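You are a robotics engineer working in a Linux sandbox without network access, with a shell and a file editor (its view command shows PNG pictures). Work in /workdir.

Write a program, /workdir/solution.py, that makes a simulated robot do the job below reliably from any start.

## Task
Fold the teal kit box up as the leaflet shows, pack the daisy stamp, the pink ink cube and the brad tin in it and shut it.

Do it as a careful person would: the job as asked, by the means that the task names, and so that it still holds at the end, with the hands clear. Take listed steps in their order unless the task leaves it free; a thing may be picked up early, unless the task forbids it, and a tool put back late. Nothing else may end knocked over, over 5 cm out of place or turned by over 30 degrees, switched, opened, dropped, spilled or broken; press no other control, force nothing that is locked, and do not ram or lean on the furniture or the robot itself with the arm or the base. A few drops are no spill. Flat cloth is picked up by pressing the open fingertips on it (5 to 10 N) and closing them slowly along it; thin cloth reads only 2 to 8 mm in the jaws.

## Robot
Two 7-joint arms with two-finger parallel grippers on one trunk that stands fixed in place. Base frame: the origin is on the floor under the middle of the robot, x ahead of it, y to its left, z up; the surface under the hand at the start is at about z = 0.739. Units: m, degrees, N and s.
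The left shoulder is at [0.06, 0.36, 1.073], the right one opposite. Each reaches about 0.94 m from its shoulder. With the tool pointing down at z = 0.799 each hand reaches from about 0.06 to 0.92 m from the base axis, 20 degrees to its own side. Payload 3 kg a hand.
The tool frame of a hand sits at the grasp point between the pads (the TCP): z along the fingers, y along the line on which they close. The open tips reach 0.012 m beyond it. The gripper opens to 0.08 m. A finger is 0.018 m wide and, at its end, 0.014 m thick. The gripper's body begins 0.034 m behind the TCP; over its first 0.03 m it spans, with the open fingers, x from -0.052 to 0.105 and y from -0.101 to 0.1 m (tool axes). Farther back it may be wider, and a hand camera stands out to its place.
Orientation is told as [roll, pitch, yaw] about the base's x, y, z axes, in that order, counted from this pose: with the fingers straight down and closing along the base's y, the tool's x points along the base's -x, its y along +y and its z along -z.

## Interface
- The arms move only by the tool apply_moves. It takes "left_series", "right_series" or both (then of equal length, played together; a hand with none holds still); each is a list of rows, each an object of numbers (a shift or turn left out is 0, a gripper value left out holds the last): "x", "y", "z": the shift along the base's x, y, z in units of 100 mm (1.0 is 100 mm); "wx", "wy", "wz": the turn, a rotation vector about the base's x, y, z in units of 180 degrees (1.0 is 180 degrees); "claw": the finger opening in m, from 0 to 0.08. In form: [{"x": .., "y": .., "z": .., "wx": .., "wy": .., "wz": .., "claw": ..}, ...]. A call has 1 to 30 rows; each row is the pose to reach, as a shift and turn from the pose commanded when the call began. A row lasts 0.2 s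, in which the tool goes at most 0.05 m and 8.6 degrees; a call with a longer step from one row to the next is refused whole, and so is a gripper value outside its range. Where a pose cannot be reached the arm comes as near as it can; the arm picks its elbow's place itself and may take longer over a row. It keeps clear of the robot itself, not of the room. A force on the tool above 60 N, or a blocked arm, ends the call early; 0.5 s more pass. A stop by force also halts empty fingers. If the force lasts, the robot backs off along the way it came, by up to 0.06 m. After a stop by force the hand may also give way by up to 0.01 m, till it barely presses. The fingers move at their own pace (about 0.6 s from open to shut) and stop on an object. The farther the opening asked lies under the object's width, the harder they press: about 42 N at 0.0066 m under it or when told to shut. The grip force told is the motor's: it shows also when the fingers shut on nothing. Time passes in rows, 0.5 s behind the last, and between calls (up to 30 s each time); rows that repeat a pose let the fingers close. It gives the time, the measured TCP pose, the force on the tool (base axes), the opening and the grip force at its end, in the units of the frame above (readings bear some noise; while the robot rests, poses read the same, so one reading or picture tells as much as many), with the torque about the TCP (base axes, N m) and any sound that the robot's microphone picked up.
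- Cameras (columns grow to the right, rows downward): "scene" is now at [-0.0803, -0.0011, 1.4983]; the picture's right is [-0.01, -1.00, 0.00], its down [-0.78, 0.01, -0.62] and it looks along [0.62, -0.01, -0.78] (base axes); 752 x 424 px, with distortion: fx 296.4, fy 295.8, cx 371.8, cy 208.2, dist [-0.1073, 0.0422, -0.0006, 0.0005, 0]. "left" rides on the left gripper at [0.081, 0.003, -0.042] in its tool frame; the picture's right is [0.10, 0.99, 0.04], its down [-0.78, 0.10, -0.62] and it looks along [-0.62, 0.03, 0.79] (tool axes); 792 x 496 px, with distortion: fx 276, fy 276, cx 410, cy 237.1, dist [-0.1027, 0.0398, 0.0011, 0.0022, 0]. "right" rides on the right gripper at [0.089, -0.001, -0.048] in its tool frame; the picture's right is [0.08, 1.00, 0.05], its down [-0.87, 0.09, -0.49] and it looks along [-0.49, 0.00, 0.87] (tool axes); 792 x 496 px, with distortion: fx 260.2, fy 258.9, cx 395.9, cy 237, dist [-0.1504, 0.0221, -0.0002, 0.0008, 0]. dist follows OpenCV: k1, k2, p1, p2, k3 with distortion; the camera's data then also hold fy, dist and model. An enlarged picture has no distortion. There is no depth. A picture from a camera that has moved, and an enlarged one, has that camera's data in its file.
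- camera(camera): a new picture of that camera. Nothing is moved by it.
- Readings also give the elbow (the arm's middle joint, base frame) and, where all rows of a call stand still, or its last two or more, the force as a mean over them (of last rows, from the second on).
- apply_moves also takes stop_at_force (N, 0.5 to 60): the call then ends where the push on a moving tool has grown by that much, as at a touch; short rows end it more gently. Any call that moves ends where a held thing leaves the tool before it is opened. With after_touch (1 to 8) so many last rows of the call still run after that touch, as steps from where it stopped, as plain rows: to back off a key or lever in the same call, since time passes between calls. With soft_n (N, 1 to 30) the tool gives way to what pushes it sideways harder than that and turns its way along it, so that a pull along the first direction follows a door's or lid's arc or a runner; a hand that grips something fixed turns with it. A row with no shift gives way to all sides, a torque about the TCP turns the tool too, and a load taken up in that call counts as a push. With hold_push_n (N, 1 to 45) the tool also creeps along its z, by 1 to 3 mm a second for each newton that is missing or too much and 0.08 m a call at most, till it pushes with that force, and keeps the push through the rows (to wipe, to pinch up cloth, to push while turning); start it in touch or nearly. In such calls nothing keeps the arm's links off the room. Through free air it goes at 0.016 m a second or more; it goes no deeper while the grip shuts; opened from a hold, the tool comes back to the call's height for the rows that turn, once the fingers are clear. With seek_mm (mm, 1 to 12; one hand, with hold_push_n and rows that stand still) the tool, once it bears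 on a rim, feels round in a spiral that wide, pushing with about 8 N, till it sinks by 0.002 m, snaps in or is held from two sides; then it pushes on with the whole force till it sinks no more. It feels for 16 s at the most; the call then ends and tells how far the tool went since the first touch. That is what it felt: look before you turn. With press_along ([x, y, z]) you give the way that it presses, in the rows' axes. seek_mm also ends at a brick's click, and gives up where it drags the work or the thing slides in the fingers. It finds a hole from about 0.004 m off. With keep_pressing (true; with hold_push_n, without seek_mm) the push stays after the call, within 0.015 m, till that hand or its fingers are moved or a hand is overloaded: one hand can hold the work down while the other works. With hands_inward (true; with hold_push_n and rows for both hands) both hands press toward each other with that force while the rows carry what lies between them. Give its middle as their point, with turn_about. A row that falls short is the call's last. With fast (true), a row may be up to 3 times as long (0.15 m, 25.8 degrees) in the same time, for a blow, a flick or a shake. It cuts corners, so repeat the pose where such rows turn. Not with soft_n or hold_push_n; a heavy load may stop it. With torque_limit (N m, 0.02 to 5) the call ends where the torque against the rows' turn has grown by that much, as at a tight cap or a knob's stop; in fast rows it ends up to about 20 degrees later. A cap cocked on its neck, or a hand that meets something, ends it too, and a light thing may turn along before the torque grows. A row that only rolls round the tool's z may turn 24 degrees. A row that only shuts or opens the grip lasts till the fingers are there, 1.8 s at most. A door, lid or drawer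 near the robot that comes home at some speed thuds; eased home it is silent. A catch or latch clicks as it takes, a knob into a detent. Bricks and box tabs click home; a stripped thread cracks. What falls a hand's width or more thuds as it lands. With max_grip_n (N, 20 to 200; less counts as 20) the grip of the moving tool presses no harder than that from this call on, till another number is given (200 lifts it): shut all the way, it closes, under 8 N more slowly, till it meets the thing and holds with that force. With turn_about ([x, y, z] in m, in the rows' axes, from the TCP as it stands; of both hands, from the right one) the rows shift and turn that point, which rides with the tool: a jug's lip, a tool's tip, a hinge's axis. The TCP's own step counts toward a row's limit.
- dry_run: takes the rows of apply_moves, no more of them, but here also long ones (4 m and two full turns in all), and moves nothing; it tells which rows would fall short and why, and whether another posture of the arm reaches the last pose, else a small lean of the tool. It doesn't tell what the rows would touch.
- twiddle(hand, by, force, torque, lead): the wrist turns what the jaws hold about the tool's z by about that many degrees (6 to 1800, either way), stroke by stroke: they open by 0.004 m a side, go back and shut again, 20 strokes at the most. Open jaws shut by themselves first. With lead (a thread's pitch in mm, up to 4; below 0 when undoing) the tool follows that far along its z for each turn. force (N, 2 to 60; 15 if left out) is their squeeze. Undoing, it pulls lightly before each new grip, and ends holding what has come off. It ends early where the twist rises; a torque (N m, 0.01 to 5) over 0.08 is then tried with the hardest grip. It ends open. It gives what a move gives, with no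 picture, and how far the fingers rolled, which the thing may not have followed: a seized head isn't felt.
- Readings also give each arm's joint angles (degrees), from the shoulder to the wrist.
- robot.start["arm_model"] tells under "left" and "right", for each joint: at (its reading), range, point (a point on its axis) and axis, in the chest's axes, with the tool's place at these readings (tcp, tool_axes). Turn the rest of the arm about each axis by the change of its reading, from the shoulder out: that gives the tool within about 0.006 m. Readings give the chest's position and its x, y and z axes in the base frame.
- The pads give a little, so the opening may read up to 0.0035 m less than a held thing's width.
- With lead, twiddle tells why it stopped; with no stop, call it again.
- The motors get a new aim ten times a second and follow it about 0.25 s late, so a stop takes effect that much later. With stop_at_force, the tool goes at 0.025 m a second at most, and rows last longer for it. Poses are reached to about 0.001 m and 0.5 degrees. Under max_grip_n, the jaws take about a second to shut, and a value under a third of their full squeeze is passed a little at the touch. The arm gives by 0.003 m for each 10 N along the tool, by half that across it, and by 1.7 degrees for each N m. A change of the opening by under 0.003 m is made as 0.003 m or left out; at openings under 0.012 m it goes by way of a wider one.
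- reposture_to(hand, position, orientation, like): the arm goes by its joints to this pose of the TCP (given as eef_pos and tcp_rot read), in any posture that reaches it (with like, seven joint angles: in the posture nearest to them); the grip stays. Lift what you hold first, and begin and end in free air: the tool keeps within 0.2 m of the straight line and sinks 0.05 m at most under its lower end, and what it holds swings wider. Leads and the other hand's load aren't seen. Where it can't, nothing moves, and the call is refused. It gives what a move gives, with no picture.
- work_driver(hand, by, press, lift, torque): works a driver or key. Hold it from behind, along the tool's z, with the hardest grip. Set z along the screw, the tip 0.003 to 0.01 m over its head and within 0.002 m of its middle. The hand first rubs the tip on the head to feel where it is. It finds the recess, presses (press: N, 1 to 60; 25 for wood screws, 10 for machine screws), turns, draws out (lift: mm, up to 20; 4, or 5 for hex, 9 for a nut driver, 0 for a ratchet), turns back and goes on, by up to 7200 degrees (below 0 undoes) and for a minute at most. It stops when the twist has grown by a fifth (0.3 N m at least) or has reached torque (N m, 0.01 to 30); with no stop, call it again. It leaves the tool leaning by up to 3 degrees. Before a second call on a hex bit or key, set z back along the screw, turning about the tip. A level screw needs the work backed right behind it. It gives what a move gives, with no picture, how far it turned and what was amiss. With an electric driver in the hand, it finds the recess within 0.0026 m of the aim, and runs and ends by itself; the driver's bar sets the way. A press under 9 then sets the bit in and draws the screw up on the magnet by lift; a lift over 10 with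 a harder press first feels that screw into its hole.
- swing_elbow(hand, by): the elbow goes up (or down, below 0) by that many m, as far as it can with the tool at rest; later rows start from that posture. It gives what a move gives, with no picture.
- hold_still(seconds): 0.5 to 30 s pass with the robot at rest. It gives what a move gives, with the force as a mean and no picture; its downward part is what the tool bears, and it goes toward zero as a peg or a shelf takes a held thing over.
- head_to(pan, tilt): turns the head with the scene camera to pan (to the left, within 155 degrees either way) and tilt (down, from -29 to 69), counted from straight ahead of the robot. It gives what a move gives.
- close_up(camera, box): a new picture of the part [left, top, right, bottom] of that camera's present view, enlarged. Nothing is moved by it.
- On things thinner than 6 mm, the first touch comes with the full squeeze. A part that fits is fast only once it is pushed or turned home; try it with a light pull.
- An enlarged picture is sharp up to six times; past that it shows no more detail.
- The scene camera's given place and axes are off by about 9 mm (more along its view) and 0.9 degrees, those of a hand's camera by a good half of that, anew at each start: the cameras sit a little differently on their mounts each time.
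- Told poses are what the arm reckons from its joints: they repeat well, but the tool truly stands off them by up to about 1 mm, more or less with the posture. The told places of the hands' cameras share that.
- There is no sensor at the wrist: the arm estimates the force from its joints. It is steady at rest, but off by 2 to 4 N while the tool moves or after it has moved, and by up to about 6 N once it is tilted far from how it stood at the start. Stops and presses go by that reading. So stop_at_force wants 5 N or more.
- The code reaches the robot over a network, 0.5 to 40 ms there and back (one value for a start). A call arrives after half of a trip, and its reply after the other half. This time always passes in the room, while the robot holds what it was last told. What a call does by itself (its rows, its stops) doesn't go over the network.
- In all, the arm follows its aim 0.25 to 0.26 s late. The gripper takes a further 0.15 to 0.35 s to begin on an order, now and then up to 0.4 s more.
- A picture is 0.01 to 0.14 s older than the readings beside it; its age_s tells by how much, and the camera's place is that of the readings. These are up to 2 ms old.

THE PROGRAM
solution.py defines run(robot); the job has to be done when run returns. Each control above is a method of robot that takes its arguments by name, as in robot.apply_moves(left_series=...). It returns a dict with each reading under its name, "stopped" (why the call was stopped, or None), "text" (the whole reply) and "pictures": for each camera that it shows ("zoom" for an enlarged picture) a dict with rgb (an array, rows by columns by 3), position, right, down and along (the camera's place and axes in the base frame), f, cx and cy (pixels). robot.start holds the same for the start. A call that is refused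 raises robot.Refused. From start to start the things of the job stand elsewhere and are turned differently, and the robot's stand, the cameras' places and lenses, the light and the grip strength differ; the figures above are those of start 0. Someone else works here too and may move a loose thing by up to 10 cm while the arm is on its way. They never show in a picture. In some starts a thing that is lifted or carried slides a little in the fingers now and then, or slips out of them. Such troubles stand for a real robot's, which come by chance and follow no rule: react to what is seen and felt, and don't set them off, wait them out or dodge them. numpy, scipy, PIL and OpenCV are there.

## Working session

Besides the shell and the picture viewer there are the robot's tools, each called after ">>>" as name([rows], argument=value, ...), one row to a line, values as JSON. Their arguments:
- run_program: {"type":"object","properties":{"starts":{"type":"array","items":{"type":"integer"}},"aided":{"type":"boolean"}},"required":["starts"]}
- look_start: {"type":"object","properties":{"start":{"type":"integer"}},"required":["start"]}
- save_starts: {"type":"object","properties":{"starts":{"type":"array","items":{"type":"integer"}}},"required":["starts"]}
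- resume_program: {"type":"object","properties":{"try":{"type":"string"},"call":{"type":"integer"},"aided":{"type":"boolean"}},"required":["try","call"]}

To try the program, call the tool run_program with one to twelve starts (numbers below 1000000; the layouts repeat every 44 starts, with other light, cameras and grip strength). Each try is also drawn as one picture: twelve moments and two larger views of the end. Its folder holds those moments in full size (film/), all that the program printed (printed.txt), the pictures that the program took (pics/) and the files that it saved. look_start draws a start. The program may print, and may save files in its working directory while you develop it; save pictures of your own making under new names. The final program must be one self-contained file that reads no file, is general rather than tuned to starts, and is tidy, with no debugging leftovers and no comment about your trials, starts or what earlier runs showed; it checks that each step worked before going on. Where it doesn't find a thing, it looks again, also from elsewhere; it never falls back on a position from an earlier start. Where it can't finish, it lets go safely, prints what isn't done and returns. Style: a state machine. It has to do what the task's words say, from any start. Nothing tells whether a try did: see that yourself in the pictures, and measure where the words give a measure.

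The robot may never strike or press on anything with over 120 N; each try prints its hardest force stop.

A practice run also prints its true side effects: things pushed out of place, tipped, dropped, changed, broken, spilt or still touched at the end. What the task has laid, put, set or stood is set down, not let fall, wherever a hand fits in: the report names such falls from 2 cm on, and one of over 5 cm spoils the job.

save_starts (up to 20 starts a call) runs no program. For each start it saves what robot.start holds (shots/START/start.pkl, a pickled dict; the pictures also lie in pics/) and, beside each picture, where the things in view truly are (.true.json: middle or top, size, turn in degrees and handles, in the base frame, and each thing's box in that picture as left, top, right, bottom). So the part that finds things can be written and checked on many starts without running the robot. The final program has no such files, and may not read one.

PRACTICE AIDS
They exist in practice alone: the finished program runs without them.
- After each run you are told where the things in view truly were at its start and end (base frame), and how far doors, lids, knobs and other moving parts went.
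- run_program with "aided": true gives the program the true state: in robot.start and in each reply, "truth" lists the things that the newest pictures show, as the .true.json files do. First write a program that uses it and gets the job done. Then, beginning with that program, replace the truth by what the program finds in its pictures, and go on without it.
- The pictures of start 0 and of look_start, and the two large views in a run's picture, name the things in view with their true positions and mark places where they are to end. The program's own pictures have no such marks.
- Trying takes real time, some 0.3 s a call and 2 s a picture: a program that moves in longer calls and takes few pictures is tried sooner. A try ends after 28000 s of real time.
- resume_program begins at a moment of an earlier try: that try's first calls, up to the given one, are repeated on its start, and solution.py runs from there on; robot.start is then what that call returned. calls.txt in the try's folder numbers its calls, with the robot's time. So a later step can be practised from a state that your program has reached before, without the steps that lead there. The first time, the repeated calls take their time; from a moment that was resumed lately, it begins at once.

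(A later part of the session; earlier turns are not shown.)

```bash
cd /workdir && cat src/d_vision.py src/e_room.py
```

```text
# ---------------------------------------------------------------------------------------------- seeing the card

Matches = namedtuple("Matches", "view panels points pixels normals sought")
PLACE = ("x", "y", "yaw")
SHRINK = 2


def sample(image, pixels):
    pixels = np.clip(pixels, -1e4, 1e4).astype(np.float32)
    return cv2.remap(image, pixels[..., 0], pixels[..., 1], cv2.INTER_LINEAR, borderMode=cv2.BORDER_REPLICATE)


def tealness(rgb):
    return (rgb[..., 1] - rgb[..., 0]) / (rgb[..., 1] + rgb[..., 0] + 4)


def is_teal(rgb):
    return (tealness(rgb) > 0.165) & (rgb[..., 2] > rgb[..., 0]) & (rgb[..., 1] > 12)


def blobs(mask):
    """The connected parts of a mask, largest first."""
    count, labels, stats, _ = cv2.connectedComponentsWithStats(mask.astype(np.uint8))
    return [labels == i for i in sorted(range(1, count), key=lambda i: -stats[i, cv2.CC_STAT_AREA])[:30]]


class View:
    """A picture freed of distortion. mount is the error of its camera's told pose: a shift and a turn."""

    def __init__(self, camera, picture, mount):
        self.camera = camera
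        self.focus = np.array([picture["f"], picture.get("fy", picture["f"])])
        self.centre = np.array([picture["cx"], picture["cy"]])
        self.told = 1000 * np.array(picture["position"]), np.array([picture[k] for k in ("right", "down", "along")]).T
        self.rgb = np.asarray(picture["rgb"], np.float32)
        self.size = np.array(self.rgb.shape[1::-1])
        if picture.get("dist") is not None:
            lens = np.array([[self.focus[0], 0, self.centre[0]], [0, self.focus[1], self.centre[1]], [0, 0, 1]])
            self.rgb = cv2.undistort(self.rgb, lens, np.asarray(picture["dist"], float))
        self.rgb = cv2.GaussianBlur(self.rgb, (0, 0), 0.6)
        self.card = self.card_mask()
        self.remount(mount)

    def remount(self, mount):
        self.eye, self.axes = compose(self.told, (mount[:3], turn(mount[3:])))

    def card_mask(self):
        teal = is_teal(self.rgb[::SHRINK, ::SHRINK]).astype(np.uint8)
        parts = blobs(cv2.morphologyEx(cv2.medianBlur(teal, 3), cv2.MORPH_CLOSE, np.ones((4, 4), np.uint8)))
        mask = np.zeros_like(teal)
        for part in parts:
            if part.sum() > 0.15 * parts[0].sum():
                rims, _ = cv2.findContours(part.astype(np.uint8), cv2.RETR_EXTERNAL, cv2.CHAIN_APPROX_SIMPLE)
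                cv2.drawContours(mask, rims, -1, 1, -1, offset=(-1, -1))
        return mask

    def project(self, points):
        local = (np.asarray(points, float) - self.eye) @ self.axes
        return self.centre + self.focus * local[..., :2] / np.maximum(local[..., 2:], 5)

    def rays(self, pixels):
        return unit(np.c_[(pixels - self.centre) / self.focus, np.ones(len(pixels))] @ self.axes.T)

    def on_plane(self, pixels, height):
        rays = self.rays(pixels)
        return self.eye + rays * ((height - self.eye[2]) / np.minimum(rays[:, 2], -1e-3))[:, None]

    def shows(self, pixels, border=0):
        return ((pixels >= border) & (pixels < self.size - border)).all(-1)

    def overlap(self, corners):
        drawn = np.zeros_like(self.card)
        for panel in corners:
            cv2.fillConvexPoly(drawn, np.round(self.project(panel) * (8 / SHRINK)).astype(np.int32), 1, shift=3)
        return cv2.countNonZero(drawn & self.card) / max(cv2.countNonZero(drawn | self.card), 1)


def overlap(views, box):
    """How well the box's silhouette covers the teal in the views, from 0 to 1."""
    corners = panel_corners(box)
    return np.mean([view.overlap(corners) for view in views])


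def best_of(views, box, changes):
    """The box with that change which fits best; one that is hardly better than none is not made."""
    return {**box, **max([{}, *changes], key=lambda change: overlap(views, {**box, **change}) - 3e-4 * bool(change))}


def fit_silhouette(views, box, free=PLACE, steps=(16, 8, 4, 2)):
    for step in steps:
        for _ in range(10):
            before = box
            for key in free:
                size = step * (0.4 if key == "yaw" else 1)
                box = best_of(views, box, [{key: box[key] + size}, {key: box[key] - size}])
            if box == before:
                break
    return box


def search_box(view, box):
    """Finds the box anywhere in a view, however it is turned."""
    if not view.card.any():
        return box
    middle = np.concatenate(panel_corners({**box, "x": 0, "y": 0, "yaw": 0})).mean(0)
    seen = view.on_plane(np.argwhere(view.card)[:, ::-1] * SHRINK, middle[2]).mean(0)
    guesses = [{**box, **dict(zip("xy", seen - rz(yaw) @ middle)), "yaw": yaw} for yaw in range(-180, 180, 30)]
    guesses = sorted((fit_silhouette([view], guess, steps=(16, 8)) for guess in guesses),
                     key=lambda guess: -overlap([view], guess))
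    return max((fit_silhouette([view], guess, steps=(4, 2)) for guess in guesses[:5]),
               key=lambda guess: overlap([view], guess))


def expected_edges(view, frames):
    """Points of the card where the view should go from teal to something else, with the outward way there."""
    names, local, world, along, rear, cut = [], [], [], [], [], []
    for name, (origin, axes) in frames.items():
        panel = PANELS[name]
        face = HALF_CARD * np.sign((view.eye - origin) @ axes[:, 2]) * UP
        for i, (a, b) in enumerate(zip(panel.outline, np.roll(panel.outline, -1, 0))):
            points = np.linspace(a, b, int(length(b - a) / 4) + 1)[1:-1] + face
            names += [name] * len(points)
            cut += [i in panel.cut] * len(points)
            local.append(points)
            world.append(points @ axes.T + origin)
            along.append(np.tile(axes @ unit(b - a), (len(points), 1)))
            rear.append(np.tile(np.r_[axes @ face * -2, axes @ edge_normals(panel.outline)[i]], (len(points), 1)))
    local, world, along, rear = map(np.concatenate, (local, world, along, rear))
    pixels = view.project(world)
    normals = unit((view.project(world + along) - pixels) @ [[0, 1], [-1, 0]])
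    normals *= np.sign(dot(normals, view.project(world + rear[:, 3:]) - pixels))[:, None]
    core = dot(normals, view.project(world + rear[:, :3]) - pixels)
    at, inside, outside = (first_hit(frames, view.eye, view.rays(pixels + normals * np.reshape(way, (-1, 1))))
                           for way in (0, -3, np.maximum(core, 0) + 3))
    keep = (at > length(world - view.eye) - 2) & np.isfinite(inside) & view.shows(pixels, 12)
    keep &= np.isinf(outside) | (np.array(cut) & (core > 1.5))
    keep &= (world - view.eye) @ view.axes[:, 2] > 30
    return np.array(names)[keep], local[keep], pixels[keep], normals[keep]


def match_edges(view, box, span):
    """Looks up to span pixels to both sides of each expected edge for the place where the teal ends."""
    names, points, pixels, normals = expected_edges(view, panel_frames(box))
    if not len(points):
        return Matches(view, names, points, pixels, normals, names)
    ways = np.arange(-span - 3, span + 3.1, 0.5)
    across = pixels[:, None] + normals[:, None] * ways[:, None]
    beside = normals[:, None] @ [[0, 1], [-1, 0]]
    colours = np.mean([sample(view.rgb, across + k * beside) for k in (-1, 0, 1)], 0)
    teal, excess = tealness(colours), colours[..., 1] - colours[..., 0]
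    before, after = teal[:, 1:-11], np.minimum(teal[:, 8:-4], teal[:, 10:-2])
    drop = (teal[:, 4:-8] - teal[:, 8:-4]) * ((before > 0.17) & (after < 0.45 * before))
    pick = np.argmax(drop * np.exp(-0.5 * (ways[6:-6] / span) ** 2), 1)
    rows, window = np.arange(len(pick))[:, None], pick[:, None] + np.arange(3, 11)
    slope = np.maximum(excess[rows, window] - excess[rows, window + 1], 0) ** 2 + 1e-9
    way = dot(slope, ways[window] + 0.25) / slope.sum(1)
    found = drop.max(1) > 0.06
    return Matches(view, names[found], points[found], (pixels + normals * way[:, None])[found], normals[found], names)


def edge_misses(matches, frames):
    world = np.empty_like(matches.points)
    for name, (origin, axes) in frames.items():
        mine = matches.panels == name
        world[mine] = matches.points[mine] @ axes.T + origin
    return dot(matches.view.project(world) - matches.pixels, matches.normals)


def fit_edges(views, box, free=PLACE, mounts=None, spans=(9, 5, 3), slack=1.0):
    """Refines the free values of the box on its edges; given mounts, it refines these too, in place."""
    cameras = list(mounts or ())
    prior = np.r_[[box[key] for key in free], np.zeros(6 * len(cameras))]
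    leeway = slack * np.array([1.5 if key == "yaw" else 4 for key in free] + [4, 4, 4, 0.4, 0.4, 0.4] * len(cameras))
    values = np.concatenate([prior[:len(free)], *(mounts[camera] for camera in cameras)])

    def adopt(trial):
        for camera, mount in zip(cameras, trial[len(free):].reshape(-1, 6)):
            mounts[camera] = mount.copy()
        for view in views:
            if view.camera in cameras:
                view.remount(mounts[view.camera])
        return {**box, **dict(zip(free, trial.tolist()))}

    def misses(trial, matches, scale):
        frames = panel_frames(adopt(trial))
        miss = np.concatenate([edge_misses(m, frames) for m in matches])
        return np.r_[np.sign(miss) * scale * np.sqrt(np.log1p((miss / scale) ** 2)), (trial - prior) / leeway]

    for span in spans:
        matches = [match_edges(view, adopt(values), span) for view in views]
        values = least_squares(misses, values, x_scale=leeway, max_nfev=8, args=(matches, span / 4)).x
    return adopt(values)


def edge_support(views, box):
    """The share of the expected edges that the views show close to where they should be."""
    frames = panel_frames(box)
    matches = [match_edges(view, box, 4) for view in views]
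    near = sum((np.abs(edge_misses(m, frames)) < 2.5).sum() for m in matches)
    return near / max(sum(len(m.sought) for m in matches), 30)


def measure_box(views, box, creases):
    """Fits the box's place and the angles of the creases, which may be far from what was expected."""
    box = fit_silhouette(views, box)
    for name in creases:
        box = best_of(views, box, [{name: angle} for angle in range(0, 111, 10)])
    box = fit_silhouette(views, box, PLACE + creases, (4, 2))
    return fit_edges(views, box, PLACE + creases)


# ---------------------------------------------------------------------------------------------- the table

Site = namedtuple("Site", "yaws wrists support sweep")
BOARD_SIZE, BOARD_HEIGHT = (97, 233), 6.0
FLOOR = PANELS["floor"].outline[:, :2].tolist()
MAP_STEP = 4


def warmth(rgb):
    return (rgb[..., 0] - rgb[..., 2]) / (rgb[..., 0] + rgb[..., 2] + 4)


def heading(angle):
    return np.array([cosd(angle), sind(angle), 0.0])


def placed(points, places):
    """Points of the box frame as they lie on the table for each place (x, y, yaw), as complex numbers."""
    spots = np.asarray(points)[:, :2] @ [1, 1j]
    return (places[..., :2] @ [1, 1j])[..., None] + np.exp(1j * np.radians(places[..., 2:])) * spots


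def inside_by(spots, borders):
    """How far the spots lie inside all the borders, each given by its outward bearing and its distance."""
    return np.min([far - (spots * np.exp(-1j * np.radians(way))).real for way, far in borders], 0)


def slide(start, end, count):
    """Places from start to end along which the middle of the card goes straight."""
    def middle(places):
        return 58 * np.stack([-sind(places[..., 2]), cosd(places[..., 2]), 0 * places[..., 2]], -1)

    way = np.linspace(start + middle(start), end + middle(end), count + 1)[1:]
    return way - middle(way)


class Table:
    """Where the table ends and what stands on it, as the head's camera sees it; chooses places to work at."""

    def __init__(self, view, box):
        self.view, self.centre = view, box_frame(box)[0]
        self.outline = np.concatenate(panel_corners(box)) - self.centre
        self.grid = np.dstack(np.meshgrid(np.arange(100, 1200, MAP_STEP), np.arange(-900, 750, MAP_STEP), box["z"]))
        self.rgb = sample(view.rgb, view.project(self.grid))
        blank = np.ones(self.rgb.shape[:2], np.uint8)
        for corners in panel_corners(box):
            cv2.fillConvexPoly(blank, np.round((corners - self.grid[0, 0])[:, :2] / MAP_STEP).astype(np.int32), 0)
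        self.off_blank = MAP_STEP * cv2.distanceTransform(blank, cv2.DIST_L2, 3)
        self.warmth = np.median(warmth(self.rgb)[(self.off_blank > 15) & (self.off_blank < 90)])
        self.front = self.find_edge(np.arange(156, 205, 1.0), np.arange(-500, 400, 15))
        behind = self.front[1] - self.centre @ heading(self.front[0])
        self.end = self.find_edge([self.front[0] + 90], np.arange(20, 550, 10) - behind)
        self.leaflet = self.find_leaflet()
        self.board = self.find_board()
        self.things = [self.board]

    def find_edge(self, ways, along):
        """The nearest straight line, seen from the blank in one of the ways, at which the wood ends."""
        distances = np.arange((self.outline @ heading(np.mean(ways))).max() - 80, 850, 3)
        scores = []
        for way in ways:
            line = self.centre + distances[:, None, None] * heading(way) + along[:, None] * heading(way + 90)
            near, far = (sample(self.view.rgb, self.view.project(line + k * heading(way))) + 4 for k in (-7, 5))
            ratio = np.log(near / far)
            change = np.abs(ratio.mean(-1)) + 1.5 * np.ptp(ratio, axis=-1)
            scores.append((change.clip(0, 0.45) ** 2 * (warmth(near) > 0.6 * self.warmth) * ~is_teal(far)).mean(1))
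        scores = np.array(scores)
        first = np.argmax(scores.max(0) > 0.6 * scores.max())
        way, far = np.unravel_index(np.argmax(scores[:, :first + 10]), scores[:, :first + 10].shape)
        return ways[way], distances[far] + self.centre @ heading(ways[way])

    def find_leaflet(self):
        """The leaflet stands a little in front of where its lowest teal drawings seem to lie on the table."""
        spots = self.grid[..., :2] @ [1, 1j]
        depth = inside_by(spots, [self.front])
        drawn = is_teal(self.rgb) & (self.off_blank > 30) & (depth > 450) & (inside_by(spots, [self.end]) > 0)
        drawn = cv2.erode(drawn.astype(np.uint8), np.ones((5, 5), np.uint8)) > 0
        if not drawn.any():
            raise Setback("the leaflet is not in sight")
        return self.front[0] + 180, depth[drawn].min() - 70 - self.front[1]

    def find_board(self):
        """The corners of the grey board."""
        on_table = inside_by(self.grid[..., :2] @ [1, 1j], [self.front, self.end, self.leaflet]) > 0
        grey = (warmth(self.rgb) < self.warmth / 2 - 0.04) & on_table & (self.off_blank > 6)
        grey = cv2.morphologyEx(cv2.medianBlur(grey.astype(np.uint8), 3), cv2.MORPH_CLOSE, np.ones((6, 6), np.uint8))
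        shapes = [cv2.minAreaRect(self.grid[part][:, :2].astype(np.float32)) for part in blobs(grey)]
        misfits = [length(np.sort(shape[1]) - BOARD_SIZE) for shape in shapes]
        if min(misfits, default=np.inf) > 90:
            raise Setback("the goods board is not in sight")
        return cv2.boxPoints(shapes[int(np.argmin(misfits))]).astype(float)

    def clearance(self, spots):
        """The room between the spots and the robot, the wall, the leaflet and whatever lies on the table."""
        room = inside_by(spots, [(180, -180), (self.end[0], self.end[1] + 30), self.leaflet])
        for corners in self.things:
            normals = edge_normals(np.c_[corners, np.zeros(len(corners))])[:, :2]
            room = np.minimum(room, -inside_by(spots, zip(bearing(normals.T), dot(normals, corners))))
        return room

    def trouble(self, places, card, support):
        """Grows as the card comes near an obstacle or its points of support come near the table's edge."""
        room = self.clearance(placed(card, places)).min(-1)
        hold = inside_by(placed(support, places), [self.front, self.end]).min(-1)
        return (30 - room).clip(0) ** 2 + (20 - hold).clip(0) ** 2

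    def way_to(self, site, box, shoulders):
        """The places that lead the box to the best one for the work; none if moving it gains little."""
        here = np.array([box["x"], box["y"], wrap(box["yaw"] + 150) - 150])
        yaws = np.arange(site.yaws[0], site.yaws[-1] + 1, 5)
        places = np.r_[[here], list(itertools.product(range(280, 760, 15), range(-450, 200, 15), yaws))]
        cost = self.trouble(places, np.r_[footprint(box), site.sweep], site.support)
        cost += ((places[:, 2] - site.yaws[1]) / 3) ** 2 + 1e4 * (np.abs(places[:, 2] - yaws.mean()) > np.ptp(yaws) / 2 + 4)
        for hand, wrists in site.wrists.items():
            far = np.abs(placed(wrists, places) - shoulders[hand][:2] @ [1, 1j])
            cost += ((far.max(1) - 660).clip(0) / 8) ** 2 + (far.max(1) - 750).clip(0) ** 2
            cost += ((350 - far.min(1)).clip(0) / 4) ** 2
        cost += length((places - here)[:, :2]) / 4
        cost[0] -= 50
        return self.route(box, places[np.argmin(cost)]) if np.argmin(cost) else places[:0]

    def route(self, box, goal):
        """Places that lead the box to the goal, by way of a roomy spot to turn at where it needs one."""
        here, card = np.array([box["x"], box["y"], goal[2] + wrap(box["yaw"] - goal[2])]), footprint(box)
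        spots = np.array(list(itertools.product(range(320, 720, 20), range(-480, 120, 20), [0])))
        turns = [spots + np.append(-58 * heading(yaw + 90)[:2], yaw) for yaw in (here[2], goal[2])]
        stops = np.stack(np.broadcast_arrays(here, *turns, goal))
        stops = np.concatenate([np.r_[[here], slide(here, goal, 3)][:, None], stops], 1)
        cost = sum(self.trouble(slide(a, b, 9), card, FLOOR).mean(0) * length(b - a) / 100 + length(b - a) / 4
                   for a, b in zip(stops, stops[1:]))
        stops = stops[:, np.argmin(cost)]
        return np.concatenate([slide(a, b, int(length((b - a) * [1, 1, 3]) / 14) + 1) for a, b in zip(stops, stops[1:])])


def footprint(box):
    """Points all over what the card covers, in the box frame."""
    panels = panel_corners({**box, "x": 0, "y": 0, "yaw": 0})
    points = np.concatenate([around(corners[:, :2], 60) for corners in panels])
    return points[np.unique(np.round(points / 12), axis=0, return_index=True)[1]]
```

```bash
cd /workdir && cat src/g_bench.py src/h_job.py
```

```text
# ---------------------------------------------------------------------------------------------- the workbench

ROUGH_TABLE_HEIGHT = 739.0
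TRAVEL_HEIGHT = 215.0


class Bench:
    """Keeps track of the box and moves the hands about it. Poses are given in the box frame."""

    def __init__(self, robot):
        self.arms = Arms(robot)
        self.mounts = {camera: np.zeros(6) for camera in ("scene", *SIDE)}
        self.box = flat_blank(500, 0, ROUGH_TABLE_HEIGHT, 0)
        self.table = self.overview = None

    def world(self, pose):
        return compose(box_frame(self.box), pose)

    def go(self, hand, path, gap=None, **options):
        path = path if isinstance(path, list) else [path]
        return self.arms.move({hand: [self.world(pose) for pose in path]}, {hand: gap}, **options)

    def approach(self, hand, pose, gap, work=()):
        """Comes down to the pose from high on the hand's own side, in a posture that suits the work."""
        place, axes = self.world(pose)
        high = np.array([place[0], place[1] - 60 * SIDE[hand], max(place[2], self.box["z"] + TRAVEL_HEIGHT)])
        self.arms.take_posture(hand, self.roomy(hand, high, axes), [self.world(p) for p in (pose, *work)])
        self.go(hand, pose, gap)

    def roomy(self, hand, place, axes):
        """The pose in free air, moved away from the wall and from the hand's own shoulder where these are near."""
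        if self.table:
            place = place + [0, max(140 - inside_by(place[:2] @ [1, 1j], [self.table.end]), 0), 0]
        ahead, aside, _ = place - 200 * axes[:, 2] - self.arms.shoulder[hand]
        return place + [max(np.sqrt(max(360**2 - aside**2, 0)) - ahead, 0), 0, 0], axes

    def rise(self, *hands):
        paths = {}
        for hand in hands:
            place, axes = self.arms.pose(hand)
            way = self.box["z"] + TRAVEL_HEIGHT - place[2]
            if way > 10:
                paths[hand] = [(place + way / 2 * UP, axes), self.roomy(hand, place + [0, -50 * SIDE[hand], way], axes)]
        if paths:
            self.arms.move(paths)

    def park(self, *hands):
        self.rise(*hands)
        for hand in hands:
            self.arms.take_posture(hand, (np.array([480, -450 * SIDE[hand], self.box["z"] + 280]), tool(-130 * SIDE[hand])))

    def feel(self, hand, pose, leeway=3):
        """How much higher than the pose the hand meets something firm."""
        self.go(hand, shifted(pose, leeway * UP), step=25)
        self.arms.press(hand, 8, rows=3 + int(leeway / 2), keep=False)
        if self.arms.force(hand)[2] < 4:
            raise Setback(f"the {hand} hand felt nothing under it")
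        return self.arms.pose(hand)[0][2] - self.world(pose)[0][2]

    def hold(self, hand, spot, axes, gap, force=28):
        """Pins the card down at the spot; the push stays until the hand moves again."""
        pose = put_corner(np.add(spot, (0, 0, 7)), axes, -UP)
        self.approach(hand, shifted(pose, 75 * UP), gap, [pose])
        self.go(hand, pose, step=25)
        self.arms.press(hand, force, rows=5)

    def view(self, camera):
        return View(camera, self.arms.call("camera", camera=camera)["pictures"][camera], self.mounts[camera])

    def close_up(self, points):
        pixels = self.overview.project(points)
        frame = np.clip([pixels.min(0) - 22, pixels.max(0) + 22], 0, self.overview.size - 1).astype(int)
        reply = self.arms.call("close_up", camera="scene", box=frame.ravel().tolist())
        return View("scene", reply["pictures"]["zoom"], self.mounts["scene"])

    def view_all_round(self, twist=0, height=240):
        """Pictures of the box from the head and from both hands, which stand back on opposite sides of it."""
        corners = np.concatenate(panel_corners(self.box))
        middle = (corners.min(0) + corners.max(0)) / 2
        self.rise(*SIDE)
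        for hand in sorted(SIDE, key=lambda h: SIDE[h] * (middle - self.arms.pose(h)[0])[1]):
            camera = twist - 90 * SIDE[hand]
            x, y, _ = middle + (height - 20) * heading(camera)
            place = np.array([np.clip(x, 360, 660), y, self.box["z"] + height])
            self.arms.take_posture(hand, self.roomy(hand, place, tool(camera)))
        self.arms.move(dict(self.arms.aim), dict.fromkeys(SIDE, 80))
        self.arms.wait(0.5)
        views = [self.close_up(corners), self.view("left"), self.view("right")]
        self.arms.move({hand: self.roomy(hand, place - [0, 110 * SIDE[hand], 0], axes)
                        for hand, (place, axes) in self.arms.aim.items()})
        return views

    def survey(self, *creases):
        """Measures where the box is and how far the creases are folded."""
        for _ in range(3):
            views = self.view_all_round()
            box = measure_box(views, self.box, creases)
            if overlap(views, box) > 0.8 and edge_support(views, box) > 0.55:
                self.box = box
                return
            self.box = search_box(self.view("scene"), box)
        raise Setback("the box is not to be made out")

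    def glance(self, hand):
        """Corrects the box's place from where the hand hovers, and notices if it has been moved."""
        self.arms.wait(0.5)
        views = [self.view(hand)]
        box = fit_edges(views, self.box, spans=(14, 7, 4), slack=0.1)
        if edge_support(views, box) < 0.42:
            raise Setback("the box is no longer where it was")
        self.box = box

    def look_round(self):
        """Finds the blank and the table, feels its height and calibrates the cameras on the blank's outline."""
        self.park(*SIDE)
        self.overview = self.view("scene")
        self.box = search_box(self.overview, self.box)
        if overlap([self.overview], self.box) < 0.7:
            self.arms.call("head_to", pan=-10, tilt=50)
            raise Setback("the flat box is not in sight")
        middle = put((0, 0, 2 * HALF_CARD), tool(-120 - self.box["yaw"]))
        self.approach("right", shifted(middle, 80 * UP), 0)
        self.box["z"] += self.feel("right", middle, leeway=25)
        views = [view for place in ((45, 215), (-45, 215), (0, 260)) for view in self.view_all_round(*place)]
        box = fit_edges(views, fit_silhouette(views, self.box), mounts=self.mounts, spans=(20, 12, 6, 3))
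        if min(edge_support([view], box) for view in views) < 0.5:
            raise Setback("the pictures of the flat box do not agree")
        self.box = box
        self.overview.remount(self.mounts["scene"])
        self.table = Table(self.overview, search_box(self.overview, box))

    def slide_blank(self, site):
        """Slides the flat blank to the site under the fingertips of both hands, a part of a turn at a time."""
        for _ in range(6):
            places = self.table.way_to(site, self.box, self.arms.shoulder)
            if not len(places):
                return
            places = places[np.abs(places[:, 2] - places[0, 2]) < 60]
            across = -90 - (places[0, 2] + places[-1, 2]) / 2
            grips = {hand: put_corner(100 * s * heading(across) + 2 * UP, tool(across + 90 - 90 * s, 12), -UP)
                     for hand, s in SIDE.items()}
            for hand, pose in grips.items():
                self.approach(hand, shifted(pose, 70 * UP), 0)
            self.glance("left")
            for height, step in ((9, 25), (0, 2)):
                self.arms.move({hand: self.world(shifted(pose, height * UP)) for hand, pose in grips.items()}, step=step)
            self.steer(grips, places)
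            self.survey()
        raise Setback("the blank would not slide into place")

    def steer(self, grips, places):
        """Takes the box along the places with the hands that are on it."""
        boxes = [{**self.box, **dict(zip(PLACE, place))} for place in places]
        if boxes:
            self.arms.move({hand: [compose(box_frame(box), pose) for box in boxes] for hand, pose in grips.items()})
            self.box = boxes[-1]

    def pinch(self, grasp, work=()):
        """The right hand takes a wall of the box between its fingers."""
        self.park("left")
        self.approach("right", shifted(grasp, -60 * grasp[1][:, 2]), 40, [grasp, *work])
        self.glance("right")
        self.go("right", grasp, step=15)
        self.arms.grip("right", 0)
        if not 0.8 < self.arms.gap("right") < 14:
            raise Setback("the fingers missed the wall")

    def unpinch(self, grasp):
        self.arms.grip("right", 40)
        self.go("right", shifted(grasp, -60 * grasp[1][:, 2]), step=20)


# ---------------------------------------------------------------------------------------------- the job

SIDES_SITE = Site((-120, -100, -80), {hand: [(s * 100, 195), (s * 170, 0), (s * 74, -118)] for hand, s in SIDE.items()},
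                  FLOOR + mirrored([(165, 0), (55, 220)]), mirrored([(175, 0)]))
FRONT_SITE = Site((-200, -175, -145), {"left": [(-52, -220), (-105, -110), (-52, -57)], "right": [(0, 180), (115, 0)]},
                  FLOOR + [(0, 140), (-52, -200)], [(-52, -210), (-52, -245)])
BACK_SITE = Site((-200, -150, -110), {"right": [(0, -68), (0, 300)]}, FLOOR + [(0, 200)], [(0, 400)])
LID_SITE = Site((-130, -105, -60), {"left": [(-80, 200), (-170, 212)], "right": [(170, 212), (45, 350), (0, -68)]},
                mirrored([(150, 212), (45, 320), (60, 0)]), mirrored([(162, 212), (45, 335)]))
PACK_SITE = Site((-200, -180, -160), {"left": mirrored([(55, 0)]), "right": [(0, 380), (0, 150)]},
                 mirrored([(110, -100), (110, 100)]), [(0, 470), (0, -100)])


def rising(angle):
    """The way that starts along the box's y and is turned up by the angle."""
    return np.array([0, cosd(angle), sind(angle)])


def front_grasp(tilt=0.0):
    """The grasp on the front wall while the tray is tilted back about the back wall's crease."""
    return compose(pivot(BACK_HINGE, rx(-tilt)), (np.array([0, FRONT_Y, 30.0]), tool(0)))


def on_inner_wall(front, top, far, off=HALF_CARD):
    """A point on the outside of the inner wall, with the front wall and the wall's top folded by these angles."""
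    return (np.array([0, -71.6, HALF_CARD]) + 49.1 * rising(180 - front) + 6.7 * rising(180 - front - top / 2)
            + far * rising(180 - front - top) + off * rising(270 - front - top))


def on_lid(slope):
    """The open right hand pushes the lid, which rises at the slope; at last its rear finger backs the back wall."""
    wall, far = np.interp(slope, [30, 45, 90, 125], [30, 40, 70, 90]), np.interp(slope, [90, 128, 152, 180], [122, 85, 70, 73])
    point = BACK_HINGE + WALL * rising(wall) + far * rising(slope) + HALF_CARD * rising(slope - 90)
    if slope < 152:
        lean = np.interp(slope, [40, 90, 128, 152], [25, 42, 42, 38])
    else:
        lean = np.degrees(np.arccos(min((73.6 - point[1]) / 80, 0.96)))
    return put(point, rx(-lean) @ tool(0), (0, np.interp(180 - slope - lean, [-6, 6], [40, 40 + FINGER]), TIP))


def on_flap(slope, fold):
    """The left fingertips on the outside of the flap, folded that far under the lid."""
    point = BACK_HINGE + WALL * UP + LID * rising(slope) + 28 * rising(slope + fold) + 5.5 * rising(slope + fold - 90)
    return put_corner(np.maximum(point, (0, -np.inf, 66)), tool(90, -58), (0, 1, 0))


class Job(Bench):
    def catch_edge(self, hand, beside):
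        """Sets the back of a finger firmly against a flat edge; beside gives its pose by distance and height."""
        self.go(hand, [beside(7, 40), beside(7, 4)], step=25)
        self.go(hand, [beside(5, 0.3), beside(-7, 0.3)], step=1.3)
        if length(self.arms.force(hand)[:2]) < 5:
            raise Setback("the finger did not catch the edge of the card")

    def crease(self, hand, name, along, top, holder, sideways=False):
        """Folds a panel up from the table to the top angle and holds it there, so that the crease sets.

        The back of a finger first catches the panel's edge and lifts it; the finger then goes under it and pushes.
        """
        panel = PANELS[name]
        out = np.cross(UP, np.append(panel.axis, 0))
        hinge = np.append(panel.hinge, 0) + along * np.abs(np.append(panel.axis, 0))
        width = ((panel.outline - hinge) @ out).max()

        def back(far, height, lean=0.0):
            axes = turn(lean * np.cross(UP, out)) @ tool(0 if sideways else -90)
            return put_back(hinge + far * out + height * UP, axes, -out)

        def tip(far, height, lean=12.0):
            if sideways:
                return back(far, height, 0.8 * lean)
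            return put_corner(hinge + far * out + height * UP, tool(bearing(out), lean), -out)

        def arc(angle, far, off):
            return far * cosd(angle) + off * sind(angle), HALF_CARD + far * sind(angle) - off * cosd(angle)

        def lifting(angle, short):
            return back(*arc(angle, width - short, 1.2), np.interp(angle, [0, 25, 70], [0, 3, 15]))

        def pushing(angle):
            return tip(*arc(angle, width - 11, stand), np.interp(angle, [120, 150], [12, 22]))

        stand = HALF_CARD + (0 if sideways else 4)
        self.approach(hand, back(width + 8, 75), 0, [back(width, 0), tip(width, 8), pushing(top)])
        self.glance(hand)
        hinge = hinge + UP * self.feel(hand, back(width + 8, 0))
        self.go(hand, back(width + 30, 75))
        self.hold(HAND[-SIDE[hand]], *holder)
        self.glance(hand)
        if self.box[name] < 22:
            self.catch_edge(hand, lambda off, height: back(width + off, height))
            self.go(hand, [lifting(min(angle, 60), 8.5) for angle in (2, 4, 7, *range(10, 86, 5))])
            self.go(hand, [lifting(48, 6), lifting(36, 2), lifting(28, -4), back(width + 10, 16)])
        self.go(hand, [tip(width + 10, 16), tip(width + 10, stand + 5), tip(width + 10, stand + 3)])
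        self.go(hand, [tip(width + 3, stand + 3), tip(width - 3, stand + 3), *map(pushing, np.linspace(30, top, 18))])
        self.arms.wait(8)
        self.go(hand, [*map(pushing, np.linspace(top, 0.45 * top, 10)), tip(45, 75)])
        self.box[name] = 0.6 * top

    def raise_side(self, hand):
        s = SIDE[hand]
        if max(self.box["left side"], self.box["right side"]) < 10:
            self.slide_blank(SIDES_SITE)
        self.crease(hand, f"{hand} side", 0, 138, ((-25 * s, 0, 3), tool(90 + 90 * s, 10), 60))

    def turn_ears(self, hand):
        """Takes each ear of a side between the fingers and turns it far enough round to spring back square."""
        s, ends = SIDE[hand], {-1: f"{hand} front ear", 1: f"{hand} back ear"}
        lean = 90 - self.box[f"{hand} side"]

        def fork(e, angle, up=0):
            axes = ry(s * np.interp(angle, [0, 70, 140], [lean, 5, 0])) @ rz(s * e * angle)
            return compose((np.array([s * 86.5, e * 68.2, HALF_CARD]), axes),
                           (np.array([0, e * 44, 40 + up]), tool(90 - 90 * s - 90 * s * e)))

        self.hold(HAND[-s], (-62 * s, 195, 3), tool(90 + 90 * s, 16), 40)
        for e, name in ends.items():
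            start = self.box[name]
            if start < 80:
                self.rise(hand)
                self.approach(hand, fork(e, start, 45), 36, [fork(e, 75), fork(e, 150)])
                self.glance(hand)
                self.go(hand, fork(e, start), step=20)
                self.arms.grip(hand, 5)
                self.go(hand, [fork(e, angle) for angle in np.linspace(start, 150, 24)])
                self.arms.wait(9)
                self.go(hand, [fork(e, angle) for angle in np.linspace(150, 88, 10)])
                self.arms.grip(hand, 30)
                self.go(hand, fork(e, 88, 50))
                self.box[name] = 88

    def lock_front(self):
        """Raises the front wall, rolls it over the ears and squeezes it until its tabs click into the slots."""
        spread = 34

        def finger(point, lean=0.0, aside=0.0, inside=False):
            axes = rx(lean) @ tool(180, aside)
            edge = (-spread / 2 if inside else spread / 2 + FINGER) * np.sign(axes[1, 1])
            return put(np.add(point, (-52, 0, 0)), axes, (5 * (aside > 0), edge, TIP))

        def lifting(front, far):
            return finger(on_inner_wall(front, min(20, 2 * front), far, 1.2) + ground * UP, front / 8)

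        def astride(y, height):
            return put((-50, y, height), tool(180))

        places = self.table.way_to(FRONT_SITE, self.box, self.arms.shoulder)
        if len(places):
            grasp = compose((np.array([86.5, 0, HALF_CARD]), ry(90 - self.box["right side"])), (34 * UP, tool(90)))
            self.pinch(grasp)
            self.steer({"right": grasp}, places)
            self.unpinch(grasp)
            self.survey()
        self.approach("left", finger((0, -186, 75)), spread, [finger((0, -74, 14), 15, 15, True), astride(-61, 10)])
        self.glance("left")
        ground = self.feel("left", finger((0, -186, 0)))
        self.go("left", finger((0, -186, 75)))
        self.hold("right", (0, 135, 3), tool(90, 12), 80)
        self.glance("left")
        self.catch_edge("left", lambda off, height: finger((0, -178 - off, ground + height)))
        self.go("left", [lifting(min(front, 30), 42) for front in (0.6, 1.4, *np.arange(2.5, 43, 2.5))])
        self.go("left", [lifting(22, 45), lifting(15, 50), lifting(12, 56), finger((0, -188, 25)), finger((0, -188, 8))])
        self.rise("right")
        self.hold("right", (0, 72, RIM - 1), tool(90, 10), 80, 20)
        self.arms.press("right", 28, gap=72, rows=6)
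        self.go("left", [finger((0, -176, 8)),
                         *(finger(on_inner_wall(a, min(25, 2 * a), 42 - 0.15 * a), 3) for a in range(4, 41, 4))])
        self.go("left", [finger(on_inner_wall(a, 5 + a / 2, 36), 3) for a in range(45, 91, 5)])
        self.go("left", [finger(on_inner_wall(90, a, 37), (a - 50) / 3, (a - 50) / 3) for a in range(55, 96, 5)])
        self.go("left", [finger((0, -74, height), 15, 15, True) for height in (36, 14)], step=2)
        self.rise("right")
        self.go("left", astride(-74 + spread / 2, 18), step=3, swing=4)
        self.go("left", astride(-61, 18), 25)
        self.go("left", astride(-61, 10), step=2)
        clicks = self.arms.clicks
        for _ in range(4):
            self.go("left", astride(-66, 10), 0, step=1)
            self.arms.grip("left", 0)
            if self.arms.gap("left") < 11:
                self.arms.press("left", 22, rows=8, keep=False)
            self.arms.grip("left", 24)
            if self.arms.clicks >= clicks + 2:
                break
        self.box.update({"front": 90, "top": 89, "inner": 91, "left side": 89, "right side": 89,
                         "left front ear": 90, "right front ear": 90})

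    def tilt_tray(self, start, end):
        self.go("right", [shifted(front_grasp(tilt), -0.7 * sind(tilt) * UP) for tilt in np.linspace(start, end, 18)])

    def raise_back(self):
        """Creases the back wall by standing the tray on it, and leaves the tray tilted, with the lid on the table."""
        self.pinch(front_grasp(), [front_grasp(45), front_grasp(88)])
        self.steer({"right": front_grasp()}, self.table.way_to(BACK_SITE, self.box, self.arms.shoulder))
        self.tilt_tray(0, 88)
        self.arms.wait(8)
        self.tilt_tray(88, 0)
        self.box["back"] = 44
        self.steer({"right": front_grasp()}, self.table.way_to(LID_SITE, self.box, self.arms.shoulder))
        self.tilt_tray(0, 44)
        self.box["tipped"] = True
        self.unpinch(front_grasp(44))

    def fold_wing(self, hand):
        s = SIDE[hand]
        self.crease(hand, f"{hand} wing", 212, 153, ((-35 * s, 200, 3), tool(90 + 90 * s, 12), 20))

    def fold_flap(self):
        self.crease("right", "flap", 45, 104, ((-35, 205, 3), tool(180, 12), 20), sideways=True)

    def set_upright(self):
        tilt = self.box["back"] * self.box["tipped"]
        self.pinch(front_grasp(tilt), [front_grasp()])
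        self.tilt_tray(tilt, 0)
        self.box["tipped"] = False
        self.steer({"right": front_grasp()}, self.table.way_to(PACK_SITE, self.box, self.arms.shoulder))
        self.unpinch(front_grasp())

    def shut(self):
        """The left hand holds the tray and then tucks the flap in while the right hand brings the lid down."""
        def over_front(y, height):
            return put_corner((0, y, height), tool(90, -58), -UP)

        start = self.box["back"] + self.box["lid"] - 8
        self.hold("left", (0, FRONT_Y, RIM), tool(90, -58), 40, 18)
        self.approach("right", shifted(on_lid(start), (0, 35, 60)), 80, [on_lid(slope) for slope in (90, 150, 180)])
        self.go("right", [shifted(on_lid(start), (0, 35, 0)), on_lid(start)], step=20)
        self.go("right", [on_lid(slope) for slope in np.linspace(start, 128, 16)])
        self.go("right", [on_lid(slope) for slope in np.linspace(128, 151, 12)])
        self.go("left", over_front(FRONT_Y, 64), step=3)
        self.go("left", [over_front(-125, 64), over_front(-125, 90)], step=15)
        self.go("left", [on_flap(151, fold) for fold in np.linspace(45, 108, 11)], step=6)
        self.arms.move({"right": [self.world(on_lid(slope)) for slope in (153, 156, 159)],
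                        "left": [self.world(on_flap(slope, 108)) for slope in (153, 156, 159)]})
        self.go("right", [on_lid(slope) for slope in (161, 164, 167, 170)])
        self.go("left", shifted(on_flap(159, 108), (0, -40, 10)))
        self.go("right", [on_lid(slope) for slope in np.linspace(170, 183, 7)], guard=25)
        self.arms.wait(8)
        self.go("right", shifted(on_lid(180), (0, 15, 80)), step=20)
        self.box.update({"back": 90, "lid": 90, "flap": 90, "left wing": 90, "right wing": 90})


State = namedtuple("State", "action creases reached")


def states(job):
    """The states in the leaflet's order: what is done, which creases are then measured, and when to go on."""
    def folding(action, least, *creases):
        return State(action, creases, lambda: min(job.box[name] for name in creases) > least)

    return {
        "find the box": State(job.look_round, (), lambda: job.table is not None),
        **{f"raise the {hand} side": folding(partial(job.raise_side, hand), 74, f"{hand} side") for hand in SIDE},
        **{f"turn the {hand} ears in": folding(partial(job.turn_ears, hand), 74, f"{hand} side", f"{hand} front ear",
                                               f"{hand} back ear") for hand in SIDE},
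        "lock the front wall": folding(job.lock_front, 80, "front"),
        "raise the back wall": folding(job.raise_back, 28, "back"),
        **{f"fold the {hand} wing": folding(partial(job.fold_wing, hand), 85, f"{hand} wing") for hand in SIDE},
        "fold the flap": folding(job.fold_flap, 45, "flap"),
        "set the tray upright": State(job.set_upright, ("back",), lambda: not job.box["tipped"]),
        "shut the lid": folding(job.shut, 86, "lid"),
    }


def run(robot):
    job = Job(robot)
    for name, state in states(job).items():
        for _ in range(2):
            state.action()
            job.survey(*state.creases)
            if state.reached():
                break
```

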